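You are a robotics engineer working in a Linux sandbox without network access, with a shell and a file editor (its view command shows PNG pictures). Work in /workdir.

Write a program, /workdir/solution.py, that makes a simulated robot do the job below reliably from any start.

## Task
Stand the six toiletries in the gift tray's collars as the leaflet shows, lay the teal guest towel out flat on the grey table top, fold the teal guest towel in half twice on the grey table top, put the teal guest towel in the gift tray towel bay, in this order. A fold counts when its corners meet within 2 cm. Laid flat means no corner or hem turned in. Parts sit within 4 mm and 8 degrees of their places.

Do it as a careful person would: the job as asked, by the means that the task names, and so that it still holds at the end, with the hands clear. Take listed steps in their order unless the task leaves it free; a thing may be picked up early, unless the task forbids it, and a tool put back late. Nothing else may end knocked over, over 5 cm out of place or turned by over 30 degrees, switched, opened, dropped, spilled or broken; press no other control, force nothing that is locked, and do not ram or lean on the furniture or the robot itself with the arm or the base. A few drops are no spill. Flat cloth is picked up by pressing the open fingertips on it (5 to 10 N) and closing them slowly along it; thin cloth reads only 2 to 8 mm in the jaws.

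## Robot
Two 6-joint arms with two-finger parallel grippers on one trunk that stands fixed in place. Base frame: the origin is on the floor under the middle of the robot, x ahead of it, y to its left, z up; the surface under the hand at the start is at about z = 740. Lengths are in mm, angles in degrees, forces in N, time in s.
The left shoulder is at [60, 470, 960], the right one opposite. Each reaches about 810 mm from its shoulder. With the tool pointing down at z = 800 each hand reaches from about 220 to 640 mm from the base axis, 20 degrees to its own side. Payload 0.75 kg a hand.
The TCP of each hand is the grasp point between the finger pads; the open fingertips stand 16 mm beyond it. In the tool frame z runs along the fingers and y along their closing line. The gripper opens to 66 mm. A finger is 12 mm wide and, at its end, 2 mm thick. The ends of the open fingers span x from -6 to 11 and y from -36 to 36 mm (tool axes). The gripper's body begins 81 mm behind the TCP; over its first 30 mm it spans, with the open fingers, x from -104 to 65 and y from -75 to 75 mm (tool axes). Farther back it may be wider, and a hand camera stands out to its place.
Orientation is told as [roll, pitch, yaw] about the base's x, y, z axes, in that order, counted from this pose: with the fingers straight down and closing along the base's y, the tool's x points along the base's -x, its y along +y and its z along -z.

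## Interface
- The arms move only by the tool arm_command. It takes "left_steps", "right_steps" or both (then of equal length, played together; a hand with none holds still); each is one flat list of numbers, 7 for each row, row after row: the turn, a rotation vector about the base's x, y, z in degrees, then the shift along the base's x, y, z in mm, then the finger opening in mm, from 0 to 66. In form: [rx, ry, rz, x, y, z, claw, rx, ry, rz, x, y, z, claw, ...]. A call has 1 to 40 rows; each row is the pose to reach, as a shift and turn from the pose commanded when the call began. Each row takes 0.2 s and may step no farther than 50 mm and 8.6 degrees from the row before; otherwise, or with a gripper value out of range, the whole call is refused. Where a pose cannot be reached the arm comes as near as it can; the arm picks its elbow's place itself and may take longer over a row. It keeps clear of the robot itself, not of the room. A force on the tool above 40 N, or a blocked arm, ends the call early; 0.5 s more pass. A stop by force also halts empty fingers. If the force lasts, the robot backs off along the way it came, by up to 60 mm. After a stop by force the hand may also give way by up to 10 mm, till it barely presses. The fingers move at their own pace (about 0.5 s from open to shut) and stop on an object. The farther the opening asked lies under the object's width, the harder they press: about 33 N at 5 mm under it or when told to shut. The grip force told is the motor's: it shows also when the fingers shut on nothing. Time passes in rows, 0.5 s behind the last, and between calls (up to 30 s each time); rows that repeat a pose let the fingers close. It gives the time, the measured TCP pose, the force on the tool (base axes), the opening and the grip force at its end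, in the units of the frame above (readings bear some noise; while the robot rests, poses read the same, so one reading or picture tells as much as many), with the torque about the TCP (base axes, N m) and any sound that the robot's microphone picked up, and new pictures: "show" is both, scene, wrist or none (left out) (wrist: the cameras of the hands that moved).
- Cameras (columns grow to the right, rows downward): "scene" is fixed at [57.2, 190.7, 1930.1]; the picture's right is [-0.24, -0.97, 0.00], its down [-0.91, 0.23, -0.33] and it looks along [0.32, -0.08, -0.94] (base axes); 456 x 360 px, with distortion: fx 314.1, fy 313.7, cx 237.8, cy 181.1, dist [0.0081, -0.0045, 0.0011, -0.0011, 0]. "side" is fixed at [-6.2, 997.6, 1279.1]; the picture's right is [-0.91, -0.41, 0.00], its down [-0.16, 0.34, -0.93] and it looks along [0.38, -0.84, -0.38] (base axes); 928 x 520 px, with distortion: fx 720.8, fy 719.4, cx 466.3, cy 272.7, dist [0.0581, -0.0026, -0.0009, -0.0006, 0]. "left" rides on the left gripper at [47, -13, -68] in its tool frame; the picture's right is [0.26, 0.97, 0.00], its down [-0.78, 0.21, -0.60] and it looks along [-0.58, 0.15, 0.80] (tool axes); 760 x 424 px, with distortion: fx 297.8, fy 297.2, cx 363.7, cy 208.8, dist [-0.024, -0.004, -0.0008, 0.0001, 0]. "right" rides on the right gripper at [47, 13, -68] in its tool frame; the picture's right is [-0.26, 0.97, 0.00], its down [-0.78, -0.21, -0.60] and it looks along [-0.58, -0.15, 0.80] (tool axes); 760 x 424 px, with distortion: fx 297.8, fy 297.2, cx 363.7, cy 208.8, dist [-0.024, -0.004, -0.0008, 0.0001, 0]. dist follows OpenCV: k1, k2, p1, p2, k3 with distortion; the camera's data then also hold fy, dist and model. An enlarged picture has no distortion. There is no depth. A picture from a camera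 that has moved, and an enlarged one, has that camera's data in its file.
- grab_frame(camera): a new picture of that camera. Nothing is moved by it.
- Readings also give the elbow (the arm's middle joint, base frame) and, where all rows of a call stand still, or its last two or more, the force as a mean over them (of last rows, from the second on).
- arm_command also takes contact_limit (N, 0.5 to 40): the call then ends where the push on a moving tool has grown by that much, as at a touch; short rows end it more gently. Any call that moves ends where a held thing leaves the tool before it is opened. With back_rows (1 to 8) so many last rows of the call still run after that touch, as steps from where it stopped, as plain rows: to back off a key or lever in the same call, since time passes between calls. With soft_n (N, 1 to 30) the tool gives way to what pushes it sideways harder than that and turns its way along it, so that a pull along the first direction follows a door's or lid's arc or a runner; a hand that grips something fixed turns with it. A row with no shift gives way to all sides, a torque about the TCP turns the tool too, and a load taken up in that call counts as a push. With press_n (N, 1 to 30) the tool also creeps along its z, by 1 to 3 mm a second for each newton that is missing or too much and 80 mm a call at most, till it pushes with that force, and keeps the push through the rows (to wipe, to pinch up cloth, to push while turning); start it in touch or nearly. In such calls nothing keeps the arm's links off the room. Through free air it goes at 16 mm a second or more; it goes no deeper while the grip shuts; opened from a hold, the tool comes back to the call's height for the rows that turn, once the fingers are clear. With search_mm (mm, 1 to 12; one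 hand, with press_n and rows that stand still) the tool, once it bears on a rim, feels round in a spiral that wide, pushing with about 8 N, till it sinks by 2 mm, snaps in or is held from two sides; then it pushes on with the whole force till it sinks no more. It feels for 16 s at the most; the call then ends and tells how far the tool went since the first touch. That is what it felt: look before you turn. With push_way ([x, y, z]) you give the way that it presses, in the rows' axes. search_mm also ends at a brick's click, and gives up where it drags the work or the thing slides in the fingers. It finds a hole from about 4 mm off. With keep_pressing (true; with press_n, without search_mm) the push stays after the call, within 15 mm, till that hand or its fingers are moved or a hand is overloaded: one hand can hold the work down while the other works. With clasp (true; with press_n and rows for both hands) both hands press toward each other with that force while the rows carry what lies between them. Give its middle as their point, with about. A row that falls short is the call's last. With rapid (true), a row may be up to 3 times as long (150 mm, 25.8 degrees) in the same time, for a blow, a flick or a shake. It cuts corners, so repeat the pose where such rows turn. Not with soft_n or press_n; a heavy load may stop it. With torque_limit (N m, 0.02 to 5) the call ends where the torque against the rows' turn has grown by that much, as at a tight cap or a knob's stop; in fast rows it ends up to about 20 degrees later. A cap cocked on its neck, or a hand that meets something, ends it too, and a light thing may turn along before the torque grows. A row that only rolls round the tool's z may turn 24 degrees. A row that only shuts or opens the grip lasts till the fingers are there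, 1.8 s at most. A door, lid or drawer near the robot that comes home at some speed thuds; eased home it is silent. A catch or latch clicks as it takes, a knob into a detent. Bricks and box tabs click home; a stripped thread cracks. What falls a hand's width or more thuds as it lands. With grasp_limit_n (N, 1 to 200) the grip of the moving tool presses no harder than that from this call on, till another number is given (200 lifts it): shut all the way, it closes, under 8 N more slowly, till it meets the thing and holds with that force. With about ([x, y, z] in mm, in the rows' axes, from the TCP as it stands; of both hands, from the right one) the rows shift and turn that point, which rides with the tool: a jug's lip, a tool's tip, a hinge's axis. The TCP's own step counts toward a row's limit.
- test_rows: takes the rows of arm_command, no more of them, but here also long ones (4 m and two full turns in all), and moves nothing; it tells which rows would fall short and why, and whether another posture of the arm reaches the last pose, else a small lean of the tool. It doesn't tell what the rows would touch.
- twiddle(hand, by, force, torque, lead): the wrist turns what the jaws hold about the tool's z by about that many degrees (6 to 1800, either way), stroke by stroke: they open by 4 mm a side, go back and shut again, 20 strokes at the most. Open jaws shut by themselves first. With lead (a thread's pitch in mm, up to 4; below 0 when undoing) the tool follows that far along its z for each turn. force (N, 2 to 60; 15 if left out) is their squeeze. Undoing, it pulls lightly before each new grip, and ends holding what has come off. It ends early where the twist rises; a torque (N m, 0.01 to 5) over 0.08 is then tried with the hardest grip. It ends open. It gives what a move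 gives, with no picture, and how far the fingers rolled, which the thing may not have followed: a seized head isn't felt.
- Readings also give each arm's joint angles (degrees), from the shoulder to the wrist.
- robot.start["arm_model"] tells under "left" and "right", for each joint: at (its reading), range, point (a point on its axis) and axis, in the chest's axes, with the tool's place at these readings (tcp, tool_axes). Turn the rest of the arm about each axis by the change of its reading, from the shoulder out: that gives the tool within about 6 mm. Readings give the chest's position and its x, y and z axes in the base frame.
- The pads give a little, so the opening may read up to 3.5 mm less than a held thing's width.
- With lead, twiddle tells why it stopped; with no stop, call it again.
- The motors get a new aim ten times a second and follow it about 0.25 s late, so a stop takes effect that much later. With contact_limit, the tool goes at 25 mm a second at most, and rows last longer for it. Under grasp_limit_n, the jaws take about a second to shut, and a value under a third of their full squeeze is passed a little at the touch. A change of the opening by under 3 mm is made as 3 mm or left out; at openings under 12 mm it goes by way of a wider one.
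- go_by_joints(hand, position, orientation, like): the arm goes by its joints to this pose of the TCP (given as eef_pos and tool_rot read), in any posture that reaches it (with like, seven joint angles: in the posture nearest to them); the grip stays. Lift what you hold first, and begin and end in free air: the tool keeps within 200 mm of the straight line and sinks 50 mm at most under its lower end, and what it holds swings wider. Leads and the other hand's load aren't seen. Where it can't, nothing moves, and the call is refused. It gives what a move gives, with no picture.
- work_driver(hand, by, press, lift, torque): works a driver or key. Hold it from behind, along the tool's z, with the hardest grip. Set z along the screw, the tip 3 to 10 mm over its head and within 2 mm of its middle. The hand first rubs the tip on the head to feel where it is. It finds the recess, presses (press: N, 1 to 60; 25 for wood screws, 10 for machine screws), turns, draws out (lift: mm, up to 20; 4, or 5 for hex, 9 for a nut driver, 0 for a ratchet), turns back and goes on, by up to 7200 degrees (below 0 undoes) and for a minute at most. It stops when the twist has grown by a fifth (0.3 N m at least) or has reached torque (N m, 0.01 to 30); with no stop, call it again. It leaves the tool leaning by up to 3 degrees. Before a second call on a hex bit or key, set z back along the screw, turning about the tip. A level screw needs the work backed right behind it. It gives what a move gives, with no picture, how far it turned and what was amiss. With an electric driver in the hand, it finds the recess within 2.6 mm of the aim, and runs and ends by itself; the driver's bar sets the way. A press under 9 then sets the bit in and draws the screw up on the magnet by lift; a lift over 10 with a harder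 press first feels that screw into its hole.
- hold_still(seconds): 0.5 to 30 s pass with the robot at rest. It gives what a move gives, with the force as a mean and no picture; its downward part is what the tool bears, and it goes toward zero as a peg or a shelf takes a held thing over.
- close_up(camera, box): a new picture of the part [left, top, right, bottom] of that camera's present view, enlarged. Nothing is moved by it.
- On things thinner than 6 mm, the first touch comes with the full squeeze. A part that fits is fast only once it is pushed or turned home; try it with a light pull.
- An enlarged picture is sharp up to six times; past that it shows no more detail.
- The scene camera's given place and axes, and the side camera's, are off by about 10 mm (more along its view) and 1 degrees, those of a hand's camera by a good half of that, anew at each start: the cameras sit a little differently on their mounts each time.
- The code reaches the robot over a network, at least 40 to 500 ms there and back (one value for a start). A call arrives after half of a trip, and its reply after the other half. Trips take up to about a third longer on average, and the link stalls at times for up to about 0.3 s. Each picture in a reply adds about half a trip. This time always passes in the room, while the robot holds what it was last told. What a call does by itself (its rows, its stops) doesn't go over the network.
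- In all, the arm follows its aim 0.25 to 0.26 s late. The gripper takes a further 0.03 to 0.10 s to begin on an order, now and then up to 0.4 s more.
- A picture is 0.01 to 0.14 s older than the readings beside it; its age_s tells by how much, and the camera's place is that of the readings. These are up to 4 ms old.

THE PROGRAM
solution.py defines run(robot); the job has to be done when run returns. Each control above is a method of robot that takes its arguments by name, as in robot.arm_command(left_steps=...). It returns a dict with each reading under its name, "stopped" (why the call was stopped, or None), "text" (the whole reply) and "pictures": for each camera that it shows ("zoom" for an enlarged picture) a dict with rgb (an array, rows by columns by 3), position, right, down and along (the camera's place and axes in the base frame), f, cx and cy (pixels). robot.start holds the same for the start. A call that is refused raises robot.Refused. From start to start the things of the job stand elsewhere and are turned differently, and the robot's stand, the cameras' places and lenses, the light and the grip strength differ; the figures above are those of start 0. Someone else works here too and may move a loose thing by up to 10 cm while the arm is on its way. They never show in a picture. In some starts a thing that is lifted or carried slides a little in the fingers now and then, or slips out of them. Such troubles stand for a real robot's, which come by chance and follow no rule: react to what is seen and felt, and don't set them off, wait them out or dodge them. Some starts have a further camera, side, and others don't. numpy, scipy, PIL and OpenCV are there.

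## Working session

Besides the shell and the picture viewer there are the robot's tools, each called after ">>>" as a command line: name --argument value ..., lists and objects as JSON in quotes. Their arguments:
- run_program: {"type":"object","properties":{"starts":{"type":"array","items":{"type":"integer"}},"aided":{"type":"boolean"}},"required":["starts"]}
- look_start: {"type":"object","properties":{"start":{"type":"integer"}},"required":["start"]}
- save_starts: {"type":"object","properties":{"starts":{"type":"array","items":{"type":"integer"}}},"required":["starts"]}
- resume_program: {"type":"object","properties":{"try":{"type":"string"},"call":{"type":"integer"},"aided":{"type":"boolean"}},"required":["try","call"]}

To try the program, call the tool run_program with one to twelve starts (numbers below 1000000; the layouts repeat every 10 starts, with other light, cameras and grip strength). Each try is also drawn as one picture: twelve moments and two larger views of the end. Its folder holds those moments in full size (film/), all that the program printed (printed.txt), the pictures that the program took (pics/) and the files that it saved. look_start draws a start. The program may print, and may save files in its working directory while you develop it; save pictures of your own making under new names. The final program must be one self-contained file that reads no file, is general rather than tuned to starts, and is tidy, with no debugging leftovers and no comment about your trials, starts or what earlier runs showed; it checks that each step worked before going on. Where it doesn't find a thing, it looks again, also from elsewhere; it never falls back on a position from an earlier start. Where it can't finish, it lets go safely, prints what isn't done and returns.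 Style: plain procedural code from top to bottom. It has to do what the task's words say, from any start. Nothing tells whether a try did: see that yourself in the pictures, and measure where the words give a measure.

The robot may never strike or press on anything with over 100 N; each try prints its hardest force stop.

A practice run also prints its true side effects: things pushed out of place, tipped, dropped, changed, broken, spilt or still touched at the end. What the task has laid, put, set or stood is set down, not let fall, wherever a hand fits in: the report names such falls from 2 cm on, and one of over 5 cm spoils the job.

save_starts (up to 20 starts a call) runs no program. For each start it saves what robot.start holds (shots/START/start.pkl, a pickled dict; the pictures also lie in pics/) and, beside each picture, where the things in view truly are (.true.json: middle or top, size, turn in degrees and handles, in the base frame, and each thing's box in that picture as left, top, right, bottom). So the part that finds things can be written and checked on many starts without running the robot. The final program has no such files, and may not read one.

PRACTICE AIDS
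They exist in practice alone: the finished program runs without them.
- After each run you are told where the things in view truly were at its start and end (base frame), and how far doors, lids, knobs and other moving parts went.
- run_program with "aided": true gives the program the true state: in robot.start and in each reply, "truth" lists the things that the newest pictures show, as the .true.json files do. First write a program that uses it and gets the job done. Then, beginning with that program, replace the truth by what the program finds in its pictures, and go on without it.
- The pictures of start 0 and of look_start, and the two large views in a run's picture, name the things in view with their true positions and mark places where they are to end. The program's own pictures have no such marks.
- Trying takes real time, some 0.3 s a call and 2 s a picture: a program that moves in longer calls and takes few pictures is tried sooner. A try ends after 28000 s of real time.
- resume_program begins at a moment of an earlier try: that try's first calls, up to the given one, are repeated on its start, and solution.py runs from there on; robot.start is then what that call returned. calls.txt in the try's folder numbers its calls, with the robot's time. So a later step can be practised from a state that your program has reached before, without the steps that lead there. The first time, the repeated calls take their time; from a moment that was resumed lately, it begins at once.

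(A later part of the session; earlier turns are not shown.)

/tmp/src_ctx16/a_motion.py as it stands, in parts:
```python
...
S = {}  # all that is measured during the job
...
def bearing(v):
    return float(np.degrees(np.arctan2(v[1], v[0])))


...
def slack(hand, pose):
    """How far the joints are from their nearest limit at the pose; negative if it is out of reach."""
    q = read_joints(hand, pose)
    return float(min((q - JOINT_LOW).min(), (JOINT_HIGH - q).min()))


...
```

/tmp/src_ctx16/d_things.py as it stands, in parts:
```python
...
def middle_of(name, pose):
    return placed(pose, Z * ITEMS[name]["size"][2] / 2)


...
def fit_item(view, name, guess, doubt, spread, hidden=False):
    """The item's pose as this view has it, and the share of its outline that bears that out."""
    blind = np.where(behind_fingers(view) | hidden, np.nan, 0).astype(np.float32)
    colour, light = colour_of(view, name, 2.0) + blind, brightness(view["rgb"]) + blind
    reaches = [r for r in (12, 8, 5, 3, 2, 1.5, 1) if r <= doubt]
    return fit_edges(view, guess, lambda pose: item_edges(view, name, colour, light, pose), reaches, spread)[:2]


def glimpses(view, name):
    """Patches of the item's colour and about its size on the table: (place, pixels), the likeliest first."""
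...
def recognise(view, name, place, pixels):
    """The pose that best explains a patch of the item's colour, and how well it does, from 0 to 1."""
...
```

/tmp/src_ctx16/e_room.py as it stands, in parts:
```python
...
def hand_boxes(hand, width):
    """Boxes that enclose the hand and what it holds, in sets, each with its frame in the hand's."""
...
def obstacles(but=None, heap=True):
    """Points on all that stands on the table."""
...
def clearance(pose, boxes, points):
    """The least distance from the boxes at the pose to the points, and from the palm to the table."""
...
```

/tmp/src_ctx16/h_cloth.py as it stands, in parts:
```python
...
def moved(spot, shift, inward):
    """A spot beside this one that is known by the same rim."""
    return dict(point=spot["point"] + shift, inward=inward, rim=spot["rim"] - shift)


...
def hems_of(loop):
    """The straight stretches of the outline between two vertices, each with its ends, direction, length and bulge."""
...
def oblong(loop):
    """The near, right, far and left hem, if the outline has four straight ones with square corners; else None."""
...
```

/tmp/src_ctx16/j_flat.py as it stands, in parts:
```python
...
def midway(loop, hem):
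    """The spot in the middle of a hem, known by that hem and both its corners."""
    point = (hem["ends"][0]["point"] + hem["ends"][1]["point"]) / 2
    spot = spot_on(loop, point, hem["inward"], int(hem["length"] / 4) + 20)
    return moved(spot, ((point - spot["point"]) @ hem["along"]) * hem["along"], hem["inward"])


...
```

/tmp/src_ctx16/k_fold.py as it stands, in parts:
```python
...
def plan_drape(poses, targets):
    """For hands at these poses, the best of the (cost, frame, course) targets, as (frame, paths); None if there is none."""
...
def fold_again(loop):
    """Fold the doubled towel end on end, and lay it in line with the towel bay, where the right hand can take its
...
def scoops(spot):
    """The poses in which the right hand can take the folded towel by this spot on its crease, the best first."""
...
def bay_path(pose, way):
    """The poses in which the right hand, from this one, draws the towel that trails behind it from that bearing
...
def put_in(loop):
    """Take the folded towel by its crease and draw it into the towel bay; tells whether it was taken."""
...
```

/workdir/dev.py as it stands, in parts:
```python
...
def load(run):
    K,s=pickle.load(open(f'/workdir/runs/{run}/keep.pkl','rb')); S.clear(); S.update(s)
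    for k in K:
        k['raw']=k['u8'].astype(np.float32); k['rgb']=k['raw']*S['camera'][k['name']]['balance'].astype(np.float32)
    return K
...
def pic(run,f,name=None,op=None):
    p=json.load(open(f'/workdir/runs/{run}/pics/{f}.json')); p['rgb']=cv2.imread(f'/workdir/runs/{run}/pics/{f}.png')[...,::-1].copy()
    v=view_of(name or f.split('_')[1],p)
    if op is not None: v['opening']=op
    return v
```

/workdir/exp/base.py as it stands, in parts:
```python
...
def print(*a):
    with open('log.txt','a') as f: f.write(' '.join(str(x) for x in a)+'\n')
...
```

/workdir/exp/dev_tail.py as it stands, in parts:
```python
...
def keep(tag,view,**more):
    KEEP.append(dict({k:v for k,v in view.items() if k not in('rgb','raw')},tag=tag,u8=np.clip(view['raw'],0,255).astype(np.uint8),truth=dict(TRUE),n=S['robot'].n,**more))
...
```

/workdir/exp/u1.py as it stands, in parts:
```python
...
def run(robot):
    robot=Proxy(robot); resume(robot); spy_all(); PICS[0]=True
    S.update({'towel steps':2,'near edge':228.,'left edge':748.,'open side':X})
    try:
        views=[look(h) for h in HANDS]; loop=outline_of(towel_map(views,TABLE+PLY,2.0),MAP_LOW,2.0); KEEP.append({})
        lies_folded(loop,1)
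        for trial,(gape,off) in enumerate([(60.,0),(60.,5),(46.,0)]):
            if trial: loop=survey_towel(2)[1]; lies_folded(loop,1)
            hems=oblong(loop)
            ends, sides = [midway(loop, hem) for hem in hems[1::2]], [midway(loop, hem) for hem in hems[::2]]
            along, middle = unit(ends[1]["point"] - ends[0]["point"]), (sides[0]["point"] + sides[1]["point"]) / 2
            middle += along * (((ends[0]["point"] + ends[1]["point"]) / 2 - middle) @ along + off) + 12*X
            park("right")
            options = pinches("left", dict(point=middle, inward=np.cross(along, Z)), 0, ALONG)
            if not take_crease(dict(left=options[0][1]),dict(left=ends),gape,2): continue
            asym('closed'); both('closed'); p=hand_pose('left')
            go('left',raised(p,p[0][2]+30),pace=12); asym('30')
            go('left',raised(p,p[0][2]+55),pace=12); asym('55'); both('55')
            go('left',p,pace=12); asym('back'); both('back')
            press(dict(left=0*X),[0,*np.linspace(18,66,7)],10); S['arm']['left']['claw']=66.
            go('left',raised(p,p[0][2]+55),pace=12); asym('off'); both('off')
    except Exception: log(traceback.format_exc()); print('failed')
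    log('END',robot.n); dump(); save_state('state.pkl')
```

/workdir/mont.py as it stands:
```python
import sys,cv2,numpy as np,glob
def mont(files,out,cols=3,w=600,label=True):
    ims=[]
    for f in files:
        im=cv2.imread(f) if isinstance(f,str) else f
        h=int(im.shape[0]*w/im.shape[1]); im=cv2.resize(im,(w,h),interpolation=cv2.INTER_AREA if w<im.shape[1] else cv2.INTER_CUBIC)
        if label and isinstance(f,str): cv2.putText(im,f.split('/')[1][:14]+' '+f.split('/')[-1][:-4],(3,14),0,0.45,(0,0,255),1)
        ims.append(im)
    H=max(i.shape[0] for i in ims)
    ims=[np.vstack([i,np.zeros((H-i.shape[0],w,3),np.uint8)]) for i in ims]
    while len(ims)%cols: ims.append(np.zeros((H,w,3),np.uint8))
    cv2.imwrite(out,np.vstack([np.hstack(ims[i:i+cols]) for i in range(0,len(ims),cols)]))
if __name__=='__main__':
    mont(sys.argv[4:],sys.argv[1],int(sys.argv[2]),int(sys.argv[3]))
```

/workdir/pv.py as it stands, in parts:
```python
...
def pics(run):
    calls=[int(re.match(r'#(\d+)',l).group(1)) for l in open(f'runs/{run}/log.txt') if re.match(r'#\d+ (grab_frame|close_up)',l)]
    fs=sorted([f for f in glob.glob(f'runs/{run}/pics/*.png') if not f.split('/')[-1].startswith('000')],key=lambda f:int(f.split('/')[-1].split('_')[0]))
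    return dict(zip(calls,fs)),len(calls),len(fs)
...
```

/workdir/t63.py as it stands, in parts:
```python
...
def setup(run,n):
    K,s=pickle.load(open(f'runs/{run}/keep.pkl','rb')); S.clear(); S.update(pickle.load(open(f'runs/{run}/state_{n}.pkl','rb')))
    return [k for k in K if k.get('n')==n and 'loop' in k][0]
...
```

```bash
cd /workdir && python3 t63.py 691 477; ls runs | tail -16; grep -n -i -A40 "===== soap" runs/073_start31/log.txt | cut -c1-220 | head -120; cat exp/dev_tail.py
```

```text
[-0.01  1.    0.  ] [474.37 107.15 740.  ] [660. -50. 740.] 14.0 [ 412.9  -357.7   740.22] 220.89755301691753 646.0
0 [(np.float64(0.4), 1, 0), (np.float64(0.8), 1, 7), (np.float64(1.3), 1, 14), (np.float64(1.5), 1, 7), (np.float64(1.6), -179, 0), (np.float64(1.7), 1, 21), (np.float64(1.8), -179, 7), (np.float64(2.1), -179, 14), (np.float64(2.2), 1, 28), (np.float64(2.4), -179, 21), (np.float64(2.5), -179, 7), (np.float64(2.5), -179, 28), (np.float64(2.7), -179, 35), (np.float64(2.8), 1, 35), (np.float64(4.2), 1, 42)]
10 [(np.float64(0.4), 1, 0), (np.float64(0.8), 1, 7), (np.float64(1.3), 1, 14), (np.float64(1.6), -179, 0), (np.float64(1.7), 1, 21), (np.float64(1.9), -179, 7), (np.float64(2.1), 1, 7), (np.float64(2.1), -179, 14), (np.float64(2.2), 1, 28), (np.float64(2.4), -179, 21), (np.float64(2.6), -179, 28), (np.float64(2.7), -179, 35), (np.float64(2.8), 1, 35), (np.float64(3.0), -179, 7), (np.float64(4.2), 1, 42)]
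20 [(np.float64(0.8), 1, 0), (np.float64(0.8), 1, 7), (np.float64(1.3), 1, 14), (np.float64(1.7), 1, 21), (np.float64(1.7), -179, 0), (np.float64(1.9), -179, 7), (np.float64(2.1), -179, 14), (np.float64(2.2), 1, 28), (np.float64(2.4), -179, 21), (np.float64(2.6), -179, 28), (np.float64(2.7), 1, 35), (np.float64(2.8), -179, 35), (np.float64(4.1), 1, 42)]
[[480. 169. 756.]
 [462. 196. 764.]
 [465. 198. 746.]
 [446. 196. 743.]] [ 468.51 -317.17  741.43] [715. -40. 740.] 2.0 272.5095167908881 694.0
[392.98  10.   740.  ] [ 0.07  1.   -0.  ] 132.98441051686137
0 2
10 2
20 2
070_start11
071_start11
072_start11
073_start14
073_start15
073_start30
073_start31
073_start32
073_start33
073_start34
073_start35
073_start36
073_start37
073_start38
073_start39
074_start11
172:===== soap
173-MARK  160
174-#161 t=232 real=298 move<travel<park r n=10 [ 297.2 -486.9 1047.8] F=[ 0.3  0.8 -5. ] o=43.5 g=0.1    
175-#162 t=235 real=300 move<travel<approach l n=10 [543.7 295.  817.7] F=[-13.1   4.8  -0.2] o=50.5 g=0.0    
176-#163 close_up left look<look_<examine<approach<pick
177-#164 t=236 real=302 move<travel<approach l n=1 [536.  304.1 819.4] F=[14.5 -5.  -1.6] o=50.5 g=0.1    
178-#165 close_up left look<look_<examine<approach<pick
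179-#166 t=237 real=304 move<settle<pick<w l n=1 [534.5 303.8 825.5] F=[15.4 -3.9 -1.6] o=50.5 g=0.0    
180-#167 t=239 real=305 move<pick<w l n=4 [543.8 298.7 776.1] F=[-12.5   5.5   3.1] o=50.5 g=0.1    
181-#168 grab_frame left look<look_<pick<w<pack
182-#169 t=241 real=308 set_claws<pick<w<pack l n=7 [545.4 297.5 775.1] F=[-6.8  3.   1.3] o=23.2 g=32.5    
183-#170 grab_frame left look<look_<pick<w<pack
184-#171 t=242 real=311 move<pick<w l n=2 [542.8 298.4 803.5] F=[-1.4  1.5 -6.8] o=23.2 g=33.2    
185-#172 t=251 real=325 move<travel<carry l n=20 [308.4 -21.1 809. ] F=[ 0.8 -2.7  2.2] o=23.2 g=32.3    
186-#173 grab_frame left look<look_<set_down<pack<w
187-#174 t=254 real=330 move<set_down<pack l n=4 [311.5 -21.  792.6] F=[-6.4 12.6  0.6] o=23.2 g=32.9    
188-#175 t=255 real=331 move<set_down<pack l n=2 [310.9 -19.5 785.7] F=[-6.8 14.2  1.6] o=23.2 g=32.4    
189-#176 t=256 real=332 move<set_down<pack l n=2 [309.8 -21.5 776.7] F=[-6.7 15.8  1.7] o=23.2 g=32.6    
190-#177 t=257 real=333 move<set_down<pack l n=2 [310.3 -23.  776.2] F=[ 4.7 -8.1 12.6] o=23.2 g=33.3    
191-#178 t=259 real=335 set_claws<let_go<set_down<pack l n=4 [308.7 -20.8 768.5] F=[ 0.5 -0.9  2.1] o=40.1 g=0.1    
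192-#179 t=260 real=336 move<let_go<set_down l n=3 [305.6 -11.7 821.5] F=[  6.2 -14.4  -3.7] o=40.1 g=0.1    
193-#180 t=263 real=338 move<travel<overview l n=11 [ 305.2  323.8 1080.7] F=[-1.5 -1.  -5.3] o=65.9 g=0.1    
194-#181 grab_frame left look<look_<overview<pack<w
195-#182 t=268 real=343 move<travel<approach r n=18 [306.4 -28.4 816.6] F=[ -8.  -19.7   0.6] o=50.5 g=0.1    
196-#183 close_up right look<look_<examine<approach<pick
197-#184 t=269 real=345 move<travel<approach r n=1 [316.1 -19.5 834. ] F=[ -7.6 -16.6   0. ] o=50.5 g=0.0    
198-#185 close_up right look<look_<examine<approach<pick
199-#186 t=270 real=347 move<settle<pick<w r n=1 [312.9 -21.5 828. ] F=[10.5 23.3 -1.7] o=50.5 g=0.1    
200-#187 t=272 real=349 move<pick<w r n=4 [313.9 -23.2 782.9] F=[0.5 3.5 3.7] o=50.5 g=0.1    
201-#188 t=273 real=349 move<settle<pick<w r n=1 [314.5 -22.8 777.5] F=[ -9.1 -19.5   2.5] o=50.5 g=0.0    
202-#189 grab_frame right look<look_<pick<w<pack
203-#190 t=275 real=353 set_claws<pick<w<pack r n=7 [314.5 -21.7 777.6] F=[ 6.5 16.   3.6] o=23.2 g=32.7    
204-#191 grab_frame right look<look_<pick<w<pack
205-#192 t=277 real=355 move<pick<w r n=2 [314.2 -21.7 805.9] F=[ 1.3 -0.1 -6.7] o=23.2 g=32.6    
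206-#193 t=282 real=364 move<travel<carry r n=16 [310.5  65.3 824.7] F=[1.1 2.1 4.9] o=23.2 g=32.8    
207-#194 grab_frame right look<look_<set_down<pack<w
208-#195 t=284 real=368 move<set_down<pack r n=3 [311.   64.9 812.5] F=[-5.3 -6.8  4.7] o=23.2 g=33.1    
209-#196 t=285 real=370 move<set_down<pack r n=3 [311.1  64.2 801.8] F=[-4.8 -6.2  5.4] o=23.2 g=32.5    
210-#197 t=286 real=371 move<set_down<pack r n=2 [312.2  65.  793.9] F=[-5.  -6.9  5.2] o=23.2 g=32.9    
211-#198 t=288 real=372 move<set_down<pack r n=2 [311.2  65.3 786.8] F=[-3.9 -7.9  5.3] o=23.2 g=32.8    
212-#199 t=288 real=373 move<set_down<pack r n=2 [310.3  64.6 778. ] F=[-5.3 -6.8  5.2] o=23.2 g=32.5    


# ======== development only
import pickle, time, traceback, sys
np.set_printoptions(suppress=True, linewidth=200, precision=1)
TRUE = {}
NAMES={'bath foam':'small bath foam bottle','soap':'rose soap carton','shower gel':'small shower gel bottle','bath oil':'bath oil vial','lip balm':'lip balm stick','body butter':'body butter jar','towel':'teal guest towel','tray':'gift tray','leaflet':'gift set leaflet'}
def log(*a):
    with open('log.txt','a') as f: f.write(' '.join(str(x) for x in a)+'\n')
def true(name): return TRUE.get(NAMES.get(name,name))
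class Proxy:
    def __init__(s,robot):
        s.r=robot; s.start=robot.start; s.Refused=robot.Refused; s.n=0; s.t0=time.time(); s.note(robot.start)
    def note(s,r):
        for t in r.get('truth') or []: TRUE[t['name']]=t
    def __getattr__(s,k):
        def call(**a):
            r=getattr(s.r,k)(**a); s.n+=1; s.note(r)
            f=sys._getframe(1); chain_=[]
            while f and len(chain_)<5 and f.f_code.co_name!='run': chain_.append(f.f_code.co_name); f=f.f_back
            who='<'.join(c for c in chain_ if c not in('command','go','<dictcomp>','<listcomp>'))
            if k=='arm_command':
                S['reply']=r
                log(f"#{s.n} t={r['time']:.0f} real={time.time()-s.t0:.0f} {who}",*[f"{h[0]} n={len(a[h+'_steps'])//7} {hand_pose(h)[0]} F={force(h)} o={opening(h)} g={r[h+'_grip_force']}" for h in HANDS if h+'_steps' in a],{x:y for x,y in a.items() if 'steps' not in x} or '',r['stopped'] or '',[l[:200] for l in r['text'].splitlines() if 'short' in l] or '',[l for l in r['text'].splitlines() if 'sound' in l.lower() or 'heard' in l.lower()] or '')
            else: log(f"#{s.n} {k} {a.get('camera','')} {who}")
            return r
        return call
KEEP=[]
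def keep(tag,view,**more):
    KEEP.append(dict({k:v for k,v in view.items() if k not in('rgb','raw')},tag=tag,u8=np.clip(view['raw'],0,255).astype(np.uint8),truth=dict(TRUE),n=S['robot'].n,**more))
def dump():
    pickle.dump((KEEP,{k:v for k,v in S.items() if k not in('robot','reply')}),open('keep.pkl','wb'))
def save_state(name):
    pickle.dump(dict({k:v for k,v in S.items() if k not in('robot','reply')},reply={k:v for k,v in S['reply'].items() if k!='pictures'}),open(name,'wb'))
def tpose(name):
    t=true(name); return np.r_[t['centre'],t['yaw'],t['tilt']] if t else None
def spy():
    G=globals(); fi,ft=fit_item,fit_tray
    def fit_item_(view,name,guess,doubt,spread,hidden=False):
        p,share=fi(view,name,guess,doubt,spread,hidden); who=sys._getframe(1).f_code.co_name
        if who not in('recognise','<listcomp>'):
            t=tpose(name)
            log(f'   fit {name} {who} share={share:.2f} step={step_between(guess,p)} mid={middle_of(name,p)} tilt={np.degrees(np.arccos(min(1,p[1][2,2]))):.1f} true={t}')
            keep(who,view,item=name,guess=guess,fit=p,share=share,held=dict(S['held']),tray=S['tray'],items=dict(S['item']),args=(doubt,spread))
        return p,share
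    def fit_tray_(view,guess,doubt,hidden=False):
        r=ft(view,guess,doubt,hidden); who=sys._getframe(1).f_code.co_name
        if who=='follow_tray': log(f'   tray share={r[1]:.2f} step={step_between(guess,r[0])} at={r[0][0]} {turn_of(r[0][1])} true={tpose("tray")}')
        return r
    tf=track_face
    def track_face_(view,name,guess,face,hand_at):
        p,m=tf(view,name,guess,face,hand_at); t=tpose(name); tt=true('tray')
        rel=placed(inverse(S['tray']),middle_of(name,p))-placed(inverse((at(tt['centre'],TABLE),turn(Z*(tt['yaw']+90)))),t[:3])
        log(f'   track {name} match={m:.2f} step={step_between(guess,p)} err_rel_tray={rel} true={t}')
        keep('track',view,item=name,guess=guess,fit=p,share=m,held=dict(S['held']),tray=S['tray'],items=dict(S['item']),face=face)
        return p,m
    G['fit_item'],G['fit_tray'],G['track_face']=fit_item_,fit_tray_,track_face_
def begin(robot):
    set_up_arms(robot); set_up_cameras(robot)
    S.update(leaflet=None,item={},heap=np.empty((0,3)),packed=[],collar={n:n for n in ITEMS}); S['ruled out']=[]; S['failed poses']=[]; S['misses']=[]
    learn_balance(view_of('scene',robot.start['pictures']['scene']))
    learn_the_rig()
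    log('tray',S['tray'][0],tpose('tray'))
    for h in HANDS: log(h,S['arm'][h]['offsets'],S['camera'][h]['error'])
    take_stock()
    try: read_leaflet(); log('COLLAR',S['collar'],S['robot'].n)
    except GiveUp: log('COLLAR unread')
    log('leaflet',S['leaflet'] and (placed(S['leaflet'],96.5*X),bearing(S['leaflet'][1][:,0])-90),tpose('leaflet'))
    for n,p in S['item'].items(): log(n,middle_of(n,p),round(bearing(p[1][:,0])),standing(p),tpose(n))
import glob
def resume(robot):
    r=robot.start
    for f in sorted(glob.glob('/workdir/runs/*/state*.pkl'),reverse=True):
        try: s=pickle.load(open(f,'rb'))
        except Exception: continue
        p=s.get('reply',{})
        if abs(p.get('time',-9)-r['time'])<1.2 and all(length(np.array(p[h+'_eef_pos'])-r.get(h+'_eef_pos',p[h+'_eef_pos']))<3 for h in HANDS):
            S.update(s); S.update(robot=robot,reply=r if 'left_eef_pos' in r else p); robot.n=s.get('calls',0) or int(open(f.rsplit('/',1)[0]+'/calls.txt').read().splitlines()[-1].split()[0]); log('resumed',f); return
    raise RuntimeError('no state')
def mark(tag=''):
    S['calls']=S['robot'].n; save_state(f'state_{S["calls"]}.pkl'); log('MARK',tag,S['calls'])
def tc(fresh=True):
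    if fresh: S['robot'].grab_frame(camera='scene')
    t=true('towel'); return np.array(t['own_corners'],float)
def snap(tag,cam='scene'):
    v=look(cam,block((170,640),(-260,330),(TABLE,)) if cam=='scene' else None); keep(tag,v); t=true('towel')
    log('SNAP',tag,np.array(t['own_corners']).round().astype(int).tolist(),'open',t.get('lies_open'),'top',t.get('top_z')); return v
def side(tag,box=((180,560),(-80,330),(TABLE,TABLE+140))):
    if 'side' not in S['camera']:
        p=S['robot'].grab_frame(camera='side')['pictures']['side']
        S['camera']['side']=dict(given=camera_pose(p),error=np.zeros(6),lens=lens_of(p),balance=np.ones(3))
    v=look('side',block(*box)); keep(tag,v); t=true('towel')
    log('SNAP',tag,np.array(t['own_corners']).round().astype(int).tolist(),'open',t.get('lies_open'),'top',t.get('top_z')); return v
def shown(tag,views,loop):
    if not views: log("SHOW none"); return
    t=true('towel'); C=np.array(t['own_corners'],float); V=vertices(loop)
    KEEP.append(dict(tag=tag,map=[np.nan_to_num(from_above(v,np.where(behind_fingers(v)[...,None],np.float32(0),v['rgb']),(130,-330),(700,370),TABLE+3,1.5)).clip(0,255).astype(np.uint8) for v in views],loop=loop,V=V,C=C,n=S['robot'].n,towel=S['towel'],views=[dict({k:x for k,x in v.items() if k not in('rgb','raw')},u8=np.clip(v['raw'],0,255).astype(np.uint8)) for v in views]))
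    log('SHOW',tag,C.round().astype(int).tolist(),'open',t.get('lies_open'),'top',t.get('top_z'),'hems',[(round(h['length']),round(h['bulge'])) for h in hems_of(loop)])
def show(tag):
    views,loop=survey_towel(); KEEP[-1]['tag']=tag; return views,loop,vertices(loop)
def spy_cloth():
    G=globals(); sv=sight_vertex; lk=look; last={}; S.setdefault('laid',0)
    def look_(*a): last['v']=lk(*a); return last['v']
    def sight_vertex_(hand,vertex,*a):
        p=sv(hand,vertex,*a); C=tc(False); log('   sight',hand,vertex['point'],'->',p,'true',C[np.linalg.norm(C-vertex['point'],axis=1).argmin()])
        if CLOSE: keep('sight',last['v'],sets=[((vertex['point'] if p is None else p)+vertex['rim']+3*Z,(0,255,255))])
        return p
    su,pn,hg,tt,la=survey_towel,pinch,hang,take_tail,lift_abreast
    def survey_(*a):
        r=su(*a); shown('',*r); mark(); return r
    def pinch_0(goals,*a):
        log('   hold',[(h[0],p[0][:2].round().tolist(),round(bearing(-p[1][:,0])),round(np.degrees(np.arccos(-p[1][2,2])))) for h,p in goals.items()])
        if KEEP and 'map' in KEEP[-1] and 'hold' not in KEEP[-1]: KEEP[-1]['hold']=[p[0] for p in goals.values()]; KEEP[-1]['who']=[h[0].upper() for h in goals]
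        return pn(goals,*a)
    def hang_(hand):
        r=hg(hand); C=tc(False); p=hand_pose(hand)[0]; keep('hang %d'%r,last['v'])
        log('   hang',hand,r,'true',round(p[2]-C[:,2].min()),'from corners',np.linalg.norm(C-p,axis=1).round(),opening(hand)); return r
    def take_tail_(hand):
        v=lk(hand); keep('tail',v); return tt(hand)
    def lift_(*a):
        r=la(*a); C=tc(); log('   lifted',a,r,[np.linalg.norm(C-hand_pose(h)[0],axis=1).round().tolist() for h in HANDS]); return r
    G['look'],G['sight_vertex'],G['survey_towel'],G['pinch'],G['hang'],G['take_tail'],G['lift_abreast']=look_,sight_vertex_,survey_,pinch_0,hang_,take_tail_,lift_
CLOSE=False
```

```bash
cd /workdir && cat > t64.py <<'E'
exec(open('dev.py').read())
def setup(run,n):
    K,s=pickle.load(open(f'runs/{run}/keep.pkl','rb')); S.clear(); S.update(pickle.load(open(f'runs/{run}/state_{n}.pkl','rb')))
    return [k for k in K if k.get('n')==n and 'loop' in k][0]
k=setup('073_start37',691); loop=k['loop']; hems=oblong(loop)
park=lambda h:None; regain_tray=lambda:None
def fold(poses,ends,gape,plies,targets):
    print(len(targets),[(round(c,1),t[0][:2].round().tolist()) for c,t,_ in sorted(targets,key=lambda e:e[0])[:6]], poses['left'][0]); r=plan_drape(poses,targets); print(r and r[0][0]); return False
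for TOWARD_HEMS in (0.,10.,20.):
    SCOOP_ASIDE=10.; print(TOWARD_HEMS,S['open side']); fold_again(loop)
k=setup('073_start36',477); loop=k['loop']
def scoop(*a): print('ok'); return False
for SCOOP_ASIDE in (0.,10.,20.):
    print(SCOOP_ASIDE,S['open side']); put_in(loop)
    hem, points = max(hems_of(loop), key=lambda hem: hem["inward"][1]), obstacles(heap=False)
    aside = SCOOP_ASIDE * np.sign(hem["along"] @ S["open side"]) * hem["along"]
    spot, way = moved(midway(loop, hem), aside, hem["inward"]), bearing(-hem["inward"])
    for _,pose in scoops(spot): print([(round(slack('right',h)),round(clearance(h,hand_boxes(None,12),points))) for h in bay_path(pose,way)])
E
python3 t64.py; grep -n "" runs/073_start31/log.txt | sed -n 213,400p | grep -E "set_claws|lower_into|=====|CHECK|MARK" | cut -c1-170 | head -70; grep -E "RESULT|FOLDED" runs/073_start37/log.txt
```

```text
0.0 [1. 0. 0.]
35 [(np.float64(0.0), [378.0, 10.0]), (np.float64(0.0), [378.0, 30.0]), (np.float64(0.1), [378.0, 50.0]), (np.float64(3.0), [348.0, 30.0]), (np.float64(3.0), [408.0, 10.0]), (np.float64(3.1), [348.0, 10.0])] [474.36 108.1  746.  ]
[377.9  50.  740. ]
10.0 [1. 0. 0.]
35 [(np.float64(0.0), [388.0, 10.0]), (np.float64(0.0), [388.0, 30.0]), (np.float64(0.1), [388.0, 50.0]), (np.float64(3.0), [358.0, 30.0]), (np.float64(3.0), [418.0, 10.0]), (np.float64(3.1), [358.0, 10.0])] [484.36 108.2  746.  ]
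[387.9  50.  740. ]
20.0 [1. 0. 0.]
35 [(np.float64(0.0), [398.0, 10.0]), (np.float64(0.0), [398.0, 30.0]), (np.float64(0.1), [398.0, 50.0]), (np.float64(3.0), [368.0, 30.0]), (np.float64(3.0), [428.0, 10.0]), (np.float64(3.1), [368.0, 10.0])] [494.36 108.29 746.  ]
None
0.0 [1. 0. 0.]
ok
[(13, 44), (17, 46), (16, 49), (15, 34), (19, 38), (23, 36), (26, 14), (29, 9), (30, 11), (30, 14), (30, 14), (31, 15), (32, 27), (34, 28), (35, 23), (37, 24), (38, 29), (36, 36), (34, 15)]
[(13, 29), (11, 31), (9, 34), (7, 36), (12, 39), (16, 36), (20, 12), (23, 0), (25, 0), (28, 0), (29, 0), (31, 0), (32, 2), (33, 17), (33, 4), (34, 6), (33, 8), (32, 12), (30, 15)]
10.0 [1. 0. 0.]
[(15, 44), (16, 46), (15, 48), (13, 34), (17, 37), (21, 34), (25, 11), (27, 0), (30, 1), (31, 7), (31, 6), (32, 6), (33, 22), (34, 21), (36, 15), (37, 16), (36, 21), (35, 30), (33, 15)]
[(12, 29), (10, 31), (8, 33), (5, 36), (10, 37), (14, 34), (18, 10), (21, 0), (24, 0), (26, 0), (28, 0), (29, 0), (31, 3), (31, 15), (32, 0), (32, 0), (31, 0), (30, 6), (28, 9)]
20.0 [1. 0. 0.]
[(16, 44), (15, 46), (13, 48), (12, 33), (16, 35), (20, 33), (23, 9), (26, 0), (28, 0), (30, 1), (32, 5), (33, 4), (34, 21), (35, 17), (36, 8), (36, 10), (35, 16), (34, 26), (32, 15)]
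[(11, 29), (8, 31), (6, 33), (3, 36), (8, 35), (13, 33), (17, 9), (20, 0), (23, 0), (25, 0), (27, 0), (28, 0), (29, 4), (30, 15), (31, 0), (31, 0), (30, 0), (29, 4), (27, 8)]
213:#200 t=290 real=374 set_claws<let_go<set_down<pack r n=4 [311.6  65.5 778.7] F=[-4.1 -5.6  3.3] o=40.1 g=0.0    
222:#209 t=300 real=385 set_claws<pick<w<pack r n=7 [311.9  61.8 777.7] F=[-3.1 -8.4  3.3] o=23.2 g=32.8    
229:#216 t=313 real=402 move<settle<lower_into_collar<insert r n=1 [ 515.1 -236.6  820.2] F=[-12.3  -4.7   0.6] o=23.2 g=32.8    
230:#217 t=313 real=403 move<settle<lower_into_collar<insert r n=1 [ 513.3 -238.1  815.5] F=[ 4.  -0.2  1.9] o=23.2 g=32.9    
231:#218 t=314 real=404 move<settle<lower_into_collar<insert r n=1 [ 513.7 -238.3  817.1] F=[-2.3 -0.7 -6.1] o=23.2 g=32.7    
232:#219 t=315 real=405 move<lower_into_collar<insert r n=2 [ 514.6 -238.1  814.4] F=[1.7 0.1 3.5] o=23.2 g=32.5    
233:#220 t=317 real=406 move<lower_into_collar<insert r n=4 [ 514.6 -238.4  802.3] F=[ 2.1 -0.7  5. ] o=23.2 g=32.5    
234:#221 t=318 real=408 move<lower_into_collar<insert r n=2 [ 515.  -238.1  800.8] F=[-9.8 -6.3 11.4] o=23.2 g=32.7    
235:#222 t=319 real=409 move<lower_into_collar<insert r n=3 [ 511.8 -236.4  814. ] F=[-0.2 -2.3 -6.2] o=23.2 g=33.1    
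240:#227 t=326 real=419 move<settle<lower_into_collar<insert r n=1 [ 512.1 -236.9  816. ] F=[4.6 2.4 2.2] o=23.2 g=32.7    
241:#228 t=326 real=420 move<settle<lower_into_collar<insert r n=1 [ 514.  -238.1  818.6] F=[-11.6  -3.9   0.7] o=23.2 g=32.4    
242:#229 t=328 real=421 move<lower_into_collar<insert r n=3 [ 514.8 -238.5  812.4] F=[1.7 0.9 3.2] o=23.2 g=32.6    
243:#230 t=329 real=422 move<lower_into_collar<insert r n=4 [ 513.  -238.3  801. ] F=[ 1.3 -0.8  6.3] o=23.2 g=32.7    
244:#231 t=330 real=423 move<lower_into_collar<insert r n=2 [ 517.1 -235.9  800.8] F=[-11.4  -6.1  12.1] o=23.2 g=32.8    
245:#232 t=332 real=424 move<lower_into_collar<insert r n=3 [ 511.1 -239.6  812.4] F=[ 0.2 -1.1 -7.1] o=23.2 g=33.0    
252:#239 t=340 real=437 move<settle<lower_into_collar<insert r n=1 [ 516.6 -232.7  818. ] F=[-5.8 -3.8 -0.9] o=23.2 g=32.8    
253:#240 t=341 real=438 move<settle<lower_into_collar<insert r n=1 [ 519.1 -232.1  821.4] F=[-11.1  -5.3  -0.2] o=23.2 g=32.3    
254:#241 t=342 real=439 move<settle<lower_into_collar<insert r n=1 [ 518.9 -231.3  820.5] F=[ 2.2 -1.   3.7] o=23.2 g=33.1    
255:#242 t=342 real=440 move<settle<lower_into_collar<insert r n=1 [ 516.3 -231.7  816.3] F=[-0.5 -1.9  2.1] o=23.2 g=33.0    
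256:#243 t=344 real=441 move<lower_into_collar<insert r n=2 [ 518.3 -231.6  813. ] F=[-12.2  -4.1   1.4] o=23.2 g=32.7    
257:#244 t=345 real=442 move<lower_into_collar<insert r n=3 [ 518.4 -233.3  801.8] F=[ 1.5 -0.4  3.1] o=23.2 g=32.9    
258:#245 t=346 real=445 move<lower_into_collar<insert r n=2 [ 518.7 -232.4  801.2] F=[-10.4  -6.5   7.8] o=23.2 g=32.8    
259:#246 t=347 real=446 move<lower_into_collar<insert r n=3 [ 516.2 -229.9  816.2] F=[-0.7 -0.5 -6.1] o=23.2 g=33.3    
264:#251 t=353 real=456 move<settle<lower_into_collar<insert r n=1 [ 516.8 -229.7  819.9] F=[2.5 0.6 3.2] o=23.2 g=32.9    
265:#252 t=354 real=458 move<settle<lower_into_collar<insert r n=1 [ 515.5 -230.7  817.2] F=[-11.1  -3.2   0.5] o=23.2 g=33.1    
266:#253 t=355 real=459 move<settle<lower_into_collar<insert r n=1 [ 517.1 -231.9  814.9] F=[12.2  3.9 -3.9] o=23.2 g=33.0    
267:#254 t=356 real=459 move<settle<lower_into_collar<insert r n=1 [ 515.7 -232.4  815.7] F=[13.   3.9 -4.9] o=23.2 g=33.0    
268:#255 t=357 real=461 move<lower_into_collar<insert r n=2 [ 517.5 -231.6  813.8] F=[-10.5  -4.4   2. ] o=23.2 g=33.2    
269:#256 t=358 real=462 move<settle<lower_into_collar<insert r n=1 [ 516.8 -230.3  816.8] F=[-2.8 -2.1 -4.9] o=23.2 g=33.0    
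270:#257 t=359 real=463 move<lower_into_collar<insert r n=2 [ 516.8 -230.8  810.3] F=[ 1.9 -0.9  3.9] o=23.2 g=32.3    
271:#258 t=360 real=464 move<lower_into_collar<insert r n=3 [ 516.  -230.6  801.1] F=[0.3 0.1 4.1] o=23.2 g=32.8    
272:#259 t=361 real=465 move<lower_into_collar<insert r n=2 [ 516.3 -230.6  800.8] F=[-6.5 -4.2 10.9] o=23.2 g=33.2    
273:#260 t=363 real=467 move<lower_into_collar<insert r n=3 [ 514.9 -231.7  812.7] F=[ 0.1 -1.4 -6.6] o=23.2 g=32.4    
282:#269 t=374 real=488 move<settle<lower_into_collar<insert r n=1 [ 516.2 -226.8  814.7] F=[-8.4 -2.   1.8] o=23.2 g=33.3    
283:#270 t=376 real=489 move<settle<lower_into_collar<insert r n=1 [ 519.1 -228.7  817. ] F=[-10.2  -3.6  -0.4] o=23.2 g=32.6    
284:#271 t=377 real=490 move<lower_into_collar<insert r n=2 [ 519.9 -228.4  811.6] F=[ 2.3 -0.9  4. ] o=23.2 g=32.7    
285:#272 t=378 real=491 move<lower_into_collar<insert r n=3 [ 518.5 -228.3  801.3] F=[ 2.9 -1.6  5.5] o=23.2 g=32.5    
286:#273 t=379 real=493 move<lower_into_collar<insert r n=2 [ 521.4 -226.4  801. ] F=[-12.3  -6.    9.3] o=23.2 g=33.4    
287:#274 t=380 real=494 move<lower_into_collar<insert r n=3 [ 516.4 -228.2  812.9] F=[ 0.  -0.9 -7.5] o=23.2 g=33.1    
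294:#281 t=388 real=509 move<settle<lower_into_collar<insert r n=1 [ 521.7 -224.8  821.9] F=[-8.7 -2.8  0.9] o=23.2 g=33.3    
295:#282 t=389 real=509 move<settle<lower_into_collar<insert r n=1 [ 521.3 -225.   819.7] F=[1.5 0.2 2.9] o=23.2 g=33.2    
296:#283 t=390 real=510 move<settle<lower_into_collar<insert r n=1 [ 517.8 -226.5  815.8] F=[ 3.2 -0.1  1.5] o=23.2 g=32.9    
297:#284 t=391 real=511 move<settle<lower_into_collar<insert r n=1 [ 519.4 -225.1  818.6] F=[-10.1  -4.4   0.4] o=23.2 g=32.7    
298:#285 t=392 real=512 move<lower_into_collar<insert r n=2 [ 520.8 -224.8  814.8] F=[1.9 0.9 3.2] o=23.2 g=32.8    
299:#286 t=394 real=514 move<lower_into_collar<insert r n=4 [ 520.1 -226.1  801.2] F=[ 1.3 -1.2  5.2] o=23.2 g=32.6    
300:#287 t=395 real=515 move<lower_into_collar<insert r n=2 [ 521.9 -224.8  801. ] F=[-10.1  -5.4  11.6] o=23.2 g=33.0    
301:#288 t=396 real=517 move<lower_into_collar<insert r n=3 [ 518.6 -223.6  815.8] F=[-0.7 -0.6 -6.9] o=23.2 g=32.9    
309:#296 t=409 real=531 set_claws<let_go<set_down<insert r n=4 [320.6 -29.2 782.3] F=[-2.3 -0.8  1.8] o=40.1 g=0.1    
318:#305 t=418 real=541 set_claws<pick<w<pack r n=7 [321.5 -26.8 773.3] F=[-3.5 -5.9  4.4] o=23.4 g=32.9    
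325:#312 t=430 real=558 move<settle<lower_into_collar<insert r n=1 [ 520.3 -223.3  814.1] F=[12.   5.9 -4.9] o=23.2 g=32.8    
326:#313 t=430 real=559 move<settle<lower_into_collar<insert r n=1 [ 521.4 -223.4  814.1] F=[-8.3 -2.8  0.1] o=23.2 g=32.5    
327:#314 t=431 real=560 move<lower_into_collar<insert r n=2 [ 522.  -224.5  811. ] F=[3.7 1.8 2.4] o=23.2 g=32.8    
328:#315 t=433 real=562 move<lower_into_collar<insert r n=4 [ 523.  -223.2  800.8] F=[-12.1  -5.5   1. ] o=23.2 g=33.0    
329:#316 t=434 real=563 move<lower_into_collar<insert r n=3 [ 522.  -222.9  796.6] F=[ 4.7 -0.6 11.4] o=23.2 g=32.8    
330:#317 t=435 real=565 move<lower_into_collar<insert r n=3 [ 518.  -224.9  811.6] F=[ 2.1  0.5 -6.4] o=23.2 g=32.6    
335:#322 t=442 real=576 move<settle<lower_into_collar<insert r n=1 [ 521.4 -219.9  816. ] F=[-10.1  -6.   -1. ] o=23.2 g=32.3    
336:#323 t=443 real=577 move<settle<lower_into_collar<insert r n=1 [ 523.3 -217.8  817.9] F=[-12.6  -6.4   0.5] o=23.2 g=32.8    
337:#324 t=444 real=578 move<settle<lower_into_collar<insert r n=1 [ 522.3 -216.4  816.4] F=[ 0.8 -1.2  2.3] o=23.2 g=32.3    
338:#325 t=445 real=579 move<settle<lower_into_collar<insert r n=1 [ 521.7 -216.3  815.6] F=[ 3.3 -1.  -1. ] o=23.2 g=32.6    
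339:#326 t=446 real=580 move<lower_into_collar<insert r n=2 [ 522.  -217.8  806.7] F=[ 2.2 -0.1  3.1] o=23.2 g=32.6    
340:#327 t=447 real=582 move<lower_into_collar<insert r n=3 [ 521.9 -218.5  797.2] F=[ 2.3 -0.9  2.6] o=23.2 g=32.9    
341:#328 t=448 real=583 move<lower_into_collar<insert r n=2 [ 522.4 -218.1  796.7] F=[ 1.4 -1.3 10. ] o=23.2 g=32.8    
342:#329 t=450 real=584 move<lower_into_collar<insert r n=3 [ 517.7 -215.9  812.2] F=[ 0.4 -0.7 -7.3] o=23.2 g=32.3    
347:#334 t=457 real=596 move<settle<lower_into_collar<insert r n=1 [ 517.5 -216.4  810. ] F=[11.9  5.3 -3.9] o=23.2 g=32.1    
348:#335 t=458 real=597 move<settle<lower_into_collar<insert r n=1 [ 520.1 -217.2  813.9] F=[-2.6 -1.2 -5.1] o=23.2 g=32.0    
349:#336 t=459 real=598 move<lower_into_collar<insert r n=2 [ 521.8 -218.   810.6] F=[1.9 0.3 2.9] o=23.2 g=32.3    
350:#337 t=459 real=599 move<settle<lower_into_collar<insert r n=1 [ 521.6 -218.4  813.7] F=[-4.6 -1.9 -4.8] o=23.2 g=32.7    
351:#338 t=460 real=600 move<settle<lower_into_collar<insert r n=1 [ 519.8 -218.3  809.3] F=[12.8  5.1 -5. ] o=23.2 g=32.6    
352:#339 t=461 real=601 move<settle<lower_into_collar<insert r n=1 [ 519.9 -217.9  812.6] F=[-1.5 -0.1 -5.7] o=23.2 g=32.4    
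353:#340 t=462 real=602 move<lower_into_collar<insert r n=2 [ 520.7 -218.4  809.1] F=[-0.6  0.3  3. ] o=23.2 g=32.0    
RESULT take_crease True 559 2027
RESULT fold_once True 564 2103
FOLDED 1 False [10.2  9.7] 1.04 False
RESULT take_crease True 681 2702
RESULT fold_once True 686 2771
FOLDED 1 True [8.4 9.7] 1.04 True
RESULT fold_again False 692 2783
FOLDED 1 True [8. 9.] 1.04 True
RESULT fold_again False 698 2794
FOLDED 1 True [7.8 9.2] 1.04 True
RESULT fold_again False 704 2807
RESULT take_crease True 840 3456
RESULT fold_once True 845 3513
FOLDED 1 True [9.2 9.4] 1.05 True
RESULT take_crease False 853 3527
RESULT fold_again False 853 3527
FOLDED 1 True [9.3 7.7] 1.05 True
RESULT take_crease False 861 3542
RESULT fold_again False 861 3542
FOLDED 1 True [9.3 9. ] 1.04 True
RESULT take_crease False 869 3556
RESULT fold_again False 869 3556
RESULT take_crease True 982 3967
RESULT fold_once True 987 4020
FOLDED 1 True [5.8 9.3] 1.03 True
RESULT take_crease False 995 4037
RESULT fold_again False 995 4037
FOLDED 1 True [5.8 8.9] 1.03 True
RESULT take_crease False 1003 4056
RESULT fold_again False 1003 4056
FOLDED 1 True [ 5.7 10.4] 1.03 True
RESULT take_crease False 1011 4074
RESULT fold_again False 1011 4074
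```

```bash
cd /workdir && grep -n "" runs/073_start31/log.txt | sed -n 213,222p | cut -c1-170; ls runs/073_start31/pics | grep -E "^(16[0-9]|18[0-9]|20[0-9])_.*png"; cat pv.py; cat > t65.py <<'E'
exec(open('dev.py').read())
S.update(pickle.load(open('runs/073_start31/state_160.pkl','rb')))
p=S['item']['soap']; print(p[0],p[1])
E
python3 t65.py; python3 pv.py 3 600 073_start31 163 165 183 185 204 206
```

```text
213:#200 t=290 real=374 set_claws<let_go<set_down<pack r n=4 [311.6  65.5 778.7] F=[-4.1 -5.6  3.3] o=40.1 g=0.0    
214:#201 t=292 real=375 move<let_go<set_down r n=3 [310.9  28.2 813.5] F=[ 4.8  7.3 -8. ] o=40.1 g=0.1    
215:#202 t=292 real=376 move<travel<overview l n=1 [ 300.7  330.4 1067.9] F=[ 6.6 -5.7  4.3] o=65.9 g=0.1    
216:#203 grab_frame left look<look_<overview<pack<w
217:#204 t=295 real=379 move<travel<approach r n=8 [308.6  43.9 829.6] F=[ -5.8 -12.6   1.8] o=50.2 g=0.1    
218:#205 close_up right look<look_<examine<approach<pick
219:#206 t=296 real=381 move<settle<pick<w r n=1 [314.3  42.  820.8] F=[ -7.3 -12.4   2.2] o=50.2 g=0.0    
220:#207 t=298 real=382 move<pick<w r n=4 [312.1  59.5 777.4] F=[ -5.8 -11.6   2.2] o=50.2 g=0.0    
221:#208 grab_frame right look<look_<pick<w<pack
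222:#209 t=300 real=385 set_claws<pick<w<pack r n=7 [311.9  61.8 777.7] F=[-3.1 -8.4  3.3] o=23.2 g=32.8    
160_zoom.png
163_right.png
166_right.png
169_right.png
188_right.png
189_zoom.png
200_left.png
204_left.png
import sys,glob,re,cv2,numpy as np
from mont import mont
def pics(run):
    calls=[int(re.match(r'#(\d+)',l).group(1)) for l in open(f'runs/{run}/log.txt') if re.match(r'#\d+ (grab_frame|close_up)',l)]
    fs=sorted([f for f in glob.glob(f'runs/{run}/pics/*.png') if not f.split('/')[-1].startswith('000')],key=lambda f:int(f.split('/')[-1].split('_')[0]))
    return dict(zip(calls,fs)),len(calls),len(fs)
if __name__=='__main__':
    run=sys.argv[3]; P,a,b=pics(run); print(a,b)
    ims=[]
    for n in sys.argv[4:]:
        im=cv2.imread(P[int(n)]); cv2.putText(im,n,(5,30),0,1,(0,255,255),2); ims.append(im)
    mont(ims,'v/a.png',int(sys.argv[1]),int(sys.argv[2]))
[522.78 307.79 765.29] [[-0.01  0.4   0.91]
 [ 0.01  0.91 -0.4 ]
 [-1.    0.   -0.01]]
207 207Traceback (most recent call last):
  File "/workdir/pv.py", line 11, in <module>
    im=cv2.imread(P[int(n)]); cv2.putText(im,n,(5,30),0,1,(0,255,255),2); ims.append(im)
                  ~^^^^^^^^
KeyError: 204
```

```bash
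cd /workdir && python3 pv.py 3 600 073_start31 163 165 183 185 205 208; grep -E "=====|CHECK" runs/073_start31/log.txt | head -20; grep -n "let_go" runs/073_start31/log.txt | grep set_claws | cut -c1-120 | sed -n 1,20p
```

```text
207 207
===== shower gel
CHECK ['shower gel'] [True]
===== bath foam
CHECK ['bath foam'] [True]
===== soap
80:#73 t=113 real=156 set_claws<let_go<set_down<pack l n=4 [311.  -47.5 783.8] F=[-2.9  6.8  3. ] o=43.5 g=0.1    
115:#108 t=156 real=209 set_claws<let_go<insert<pack r n=4 [ 515.7 -138.8  790.8] F=[-7.8 -3.9  2.4] o=43.9 g=0.0    
139:#129 t=187 real=245 set_claws<let_go<set_down<pack l n=4 [311.5 -34.9 786.3] F=[-4.3  9.1  1.5] o=43.5 g=0.0    
166:#156 t=224 real=289 set_claws<let_go<insert<pack r n=4 [ 515.9 -180.9  790.8] F=[-9.4 -3.9  2.8] o=43.5 g=0.0    
191:#178 t=259 real=335 set_claws<let_go<set_down<pack l n=4 [308.7 -20.8 768.5] F=[ 0.5 -0.9  2.1] o=40.1 g=0.1    
213:#200 t=290 real=374 set_claws<let_go<set_down<pack r n=4 [311.6  65.5 778.7] F=[-4.1 -5.6  3.3] o=40.1 g=0.0    
309:#296 t=409 real=531 set_claws<let_go<set_down<insert r n=4 [320.6 -29.2 782.3] F=[-2.3 -0.8  1.8] o=40.1 g=0.1    
413:#400 t=537 real=721 set_claws<let_go<set_down<insert r n=4 [387.9  -8.5 777.9] F=[-5.  -9.2  3.1] o=40.5 g=0.0    
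535:#522 t=684 real=997 set_claws<let_go<set_down<insert r n=4 [331.8 -10.8 793.3] F=[-4.5 -9.3  2.6] o=40.1 g=0.1    
583:#570 t=749 real=1115 set_claws<let_go<set_down<insert r n=4 [330.6  30.4 784.9] F=[-0.7  3.   2.5] o=40.1 g=0.1    
699:#686 t=889 real=1376 set_claws<let_go<set_down<insert r n=4 [333.5  14.  779.6] F=[-1.5 -4.6  1.5] o=40.1 g=0.0    
794:#781 t=1011 real=1617 set_claws<let_go<set_down<insert r n=4 [334.7  31.6 780.9] F=[-1.7 -6.2  3.2] o=40.1 g=0.1    
906:#893 t=1153 real=1886 set_claws<let_go<set_down<insert r n=4 [341.3  33.4 781.9] F=[1.3 3.  2.6] o=40.3 g=0.1    
941:#928 t=1197 real=1948 set_claws<let_go<set_down<pack r n=4 [341.7  25.4 758.6] F=[ -6.6 -10.3   2.5] o=40.1 g=0.1   
961:#948 t=1233 real=1993 set_claws<let_go<set_down<pack r n=4 [339.9  62.  787. ] F=[-7.4 -6.1  4.1] o=40.7 g=0.1    
```

View /workdir/v/a.png

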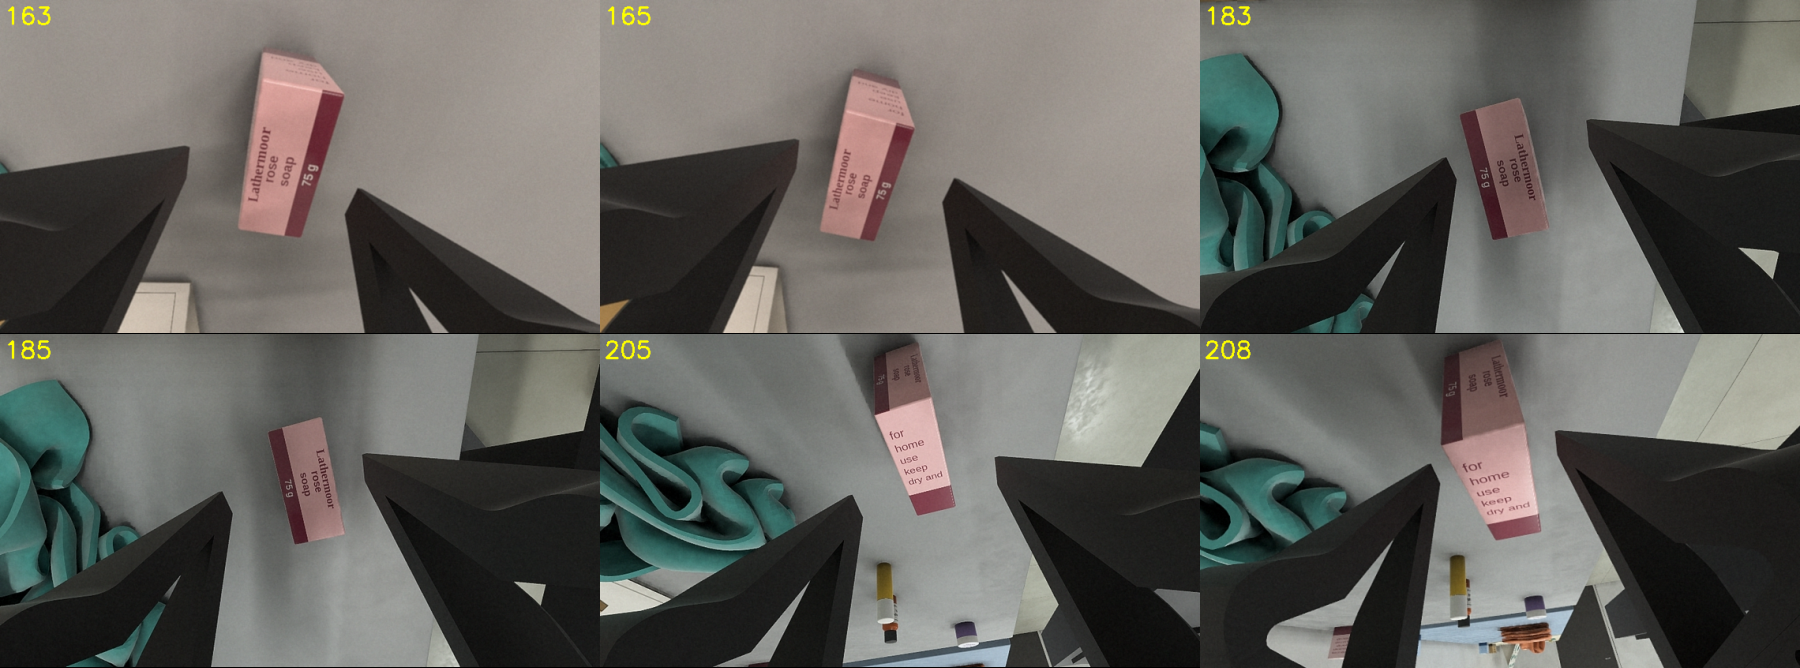

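```bash
cd /workdir && cat > t65.py <<'E'
exec(open('dev.py').read())
from pv import pics
run='073_start31'
S.update(pickle.load(open(f'runs/{run}/state_160.pkl','rb')))
P,_,_=pics(run); known=S['item']['soap']
def show(p): return middle_of('soap',p).round(),p[1][2].round(2)
for n,h,op in ((163,'left',50.5),(165,'left',50.5),(183,'right',50.5),(185,'right',50.5),(205,'right',50.2),(208,'right',50.2)):
    v=pic(run,P[n].split('/')[-1][:-4],h,op); t=time.time()
    if h=='left':
        p,s=fit_item(v,'soap',known,8,[3,3,10,8,8,4]); print(n,'known',round(s,2),show(p))
    for place,pixels in glimpses(v,'soap')[:1]:
        p,s=recognise(v,'soap',place,pixels); print(n,'recog',round(s,2),show(p),round(time.time()-t,1))
E
python3 t65.py
```

```text
163 known 0.71 (array([554., 297., 777.]), array([-1.  ,  0.01, -0.01]))
163 recog 0.88 (array([545., 300., 773.]), array([-0.  , -0.01,  1.  ])) 0.4
165 known 0.69 (array([557., 298., 758.]), array([-0.99, -0.11, -0.13]))
165 recog 0.93 (array([545., 299., 773.]), array([-0.,  0.,  1.])) 0.5
183 recog 0.99 (array([313., -20., 774.]), array([-0.,  0.,  1.])) 0.3
185 recog 0.99 (array([313., -20., 775.]), array([-0.,  0.,  1.])) 0.4
205 recog 1.0 (array([312.,  68., 765.]), array([-1.  , -0.  , -0.01])) 0.3
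208 recog 1.0 (array([312.,  68., 765.]), array([-1., -0.,  0.])) 0.5
```

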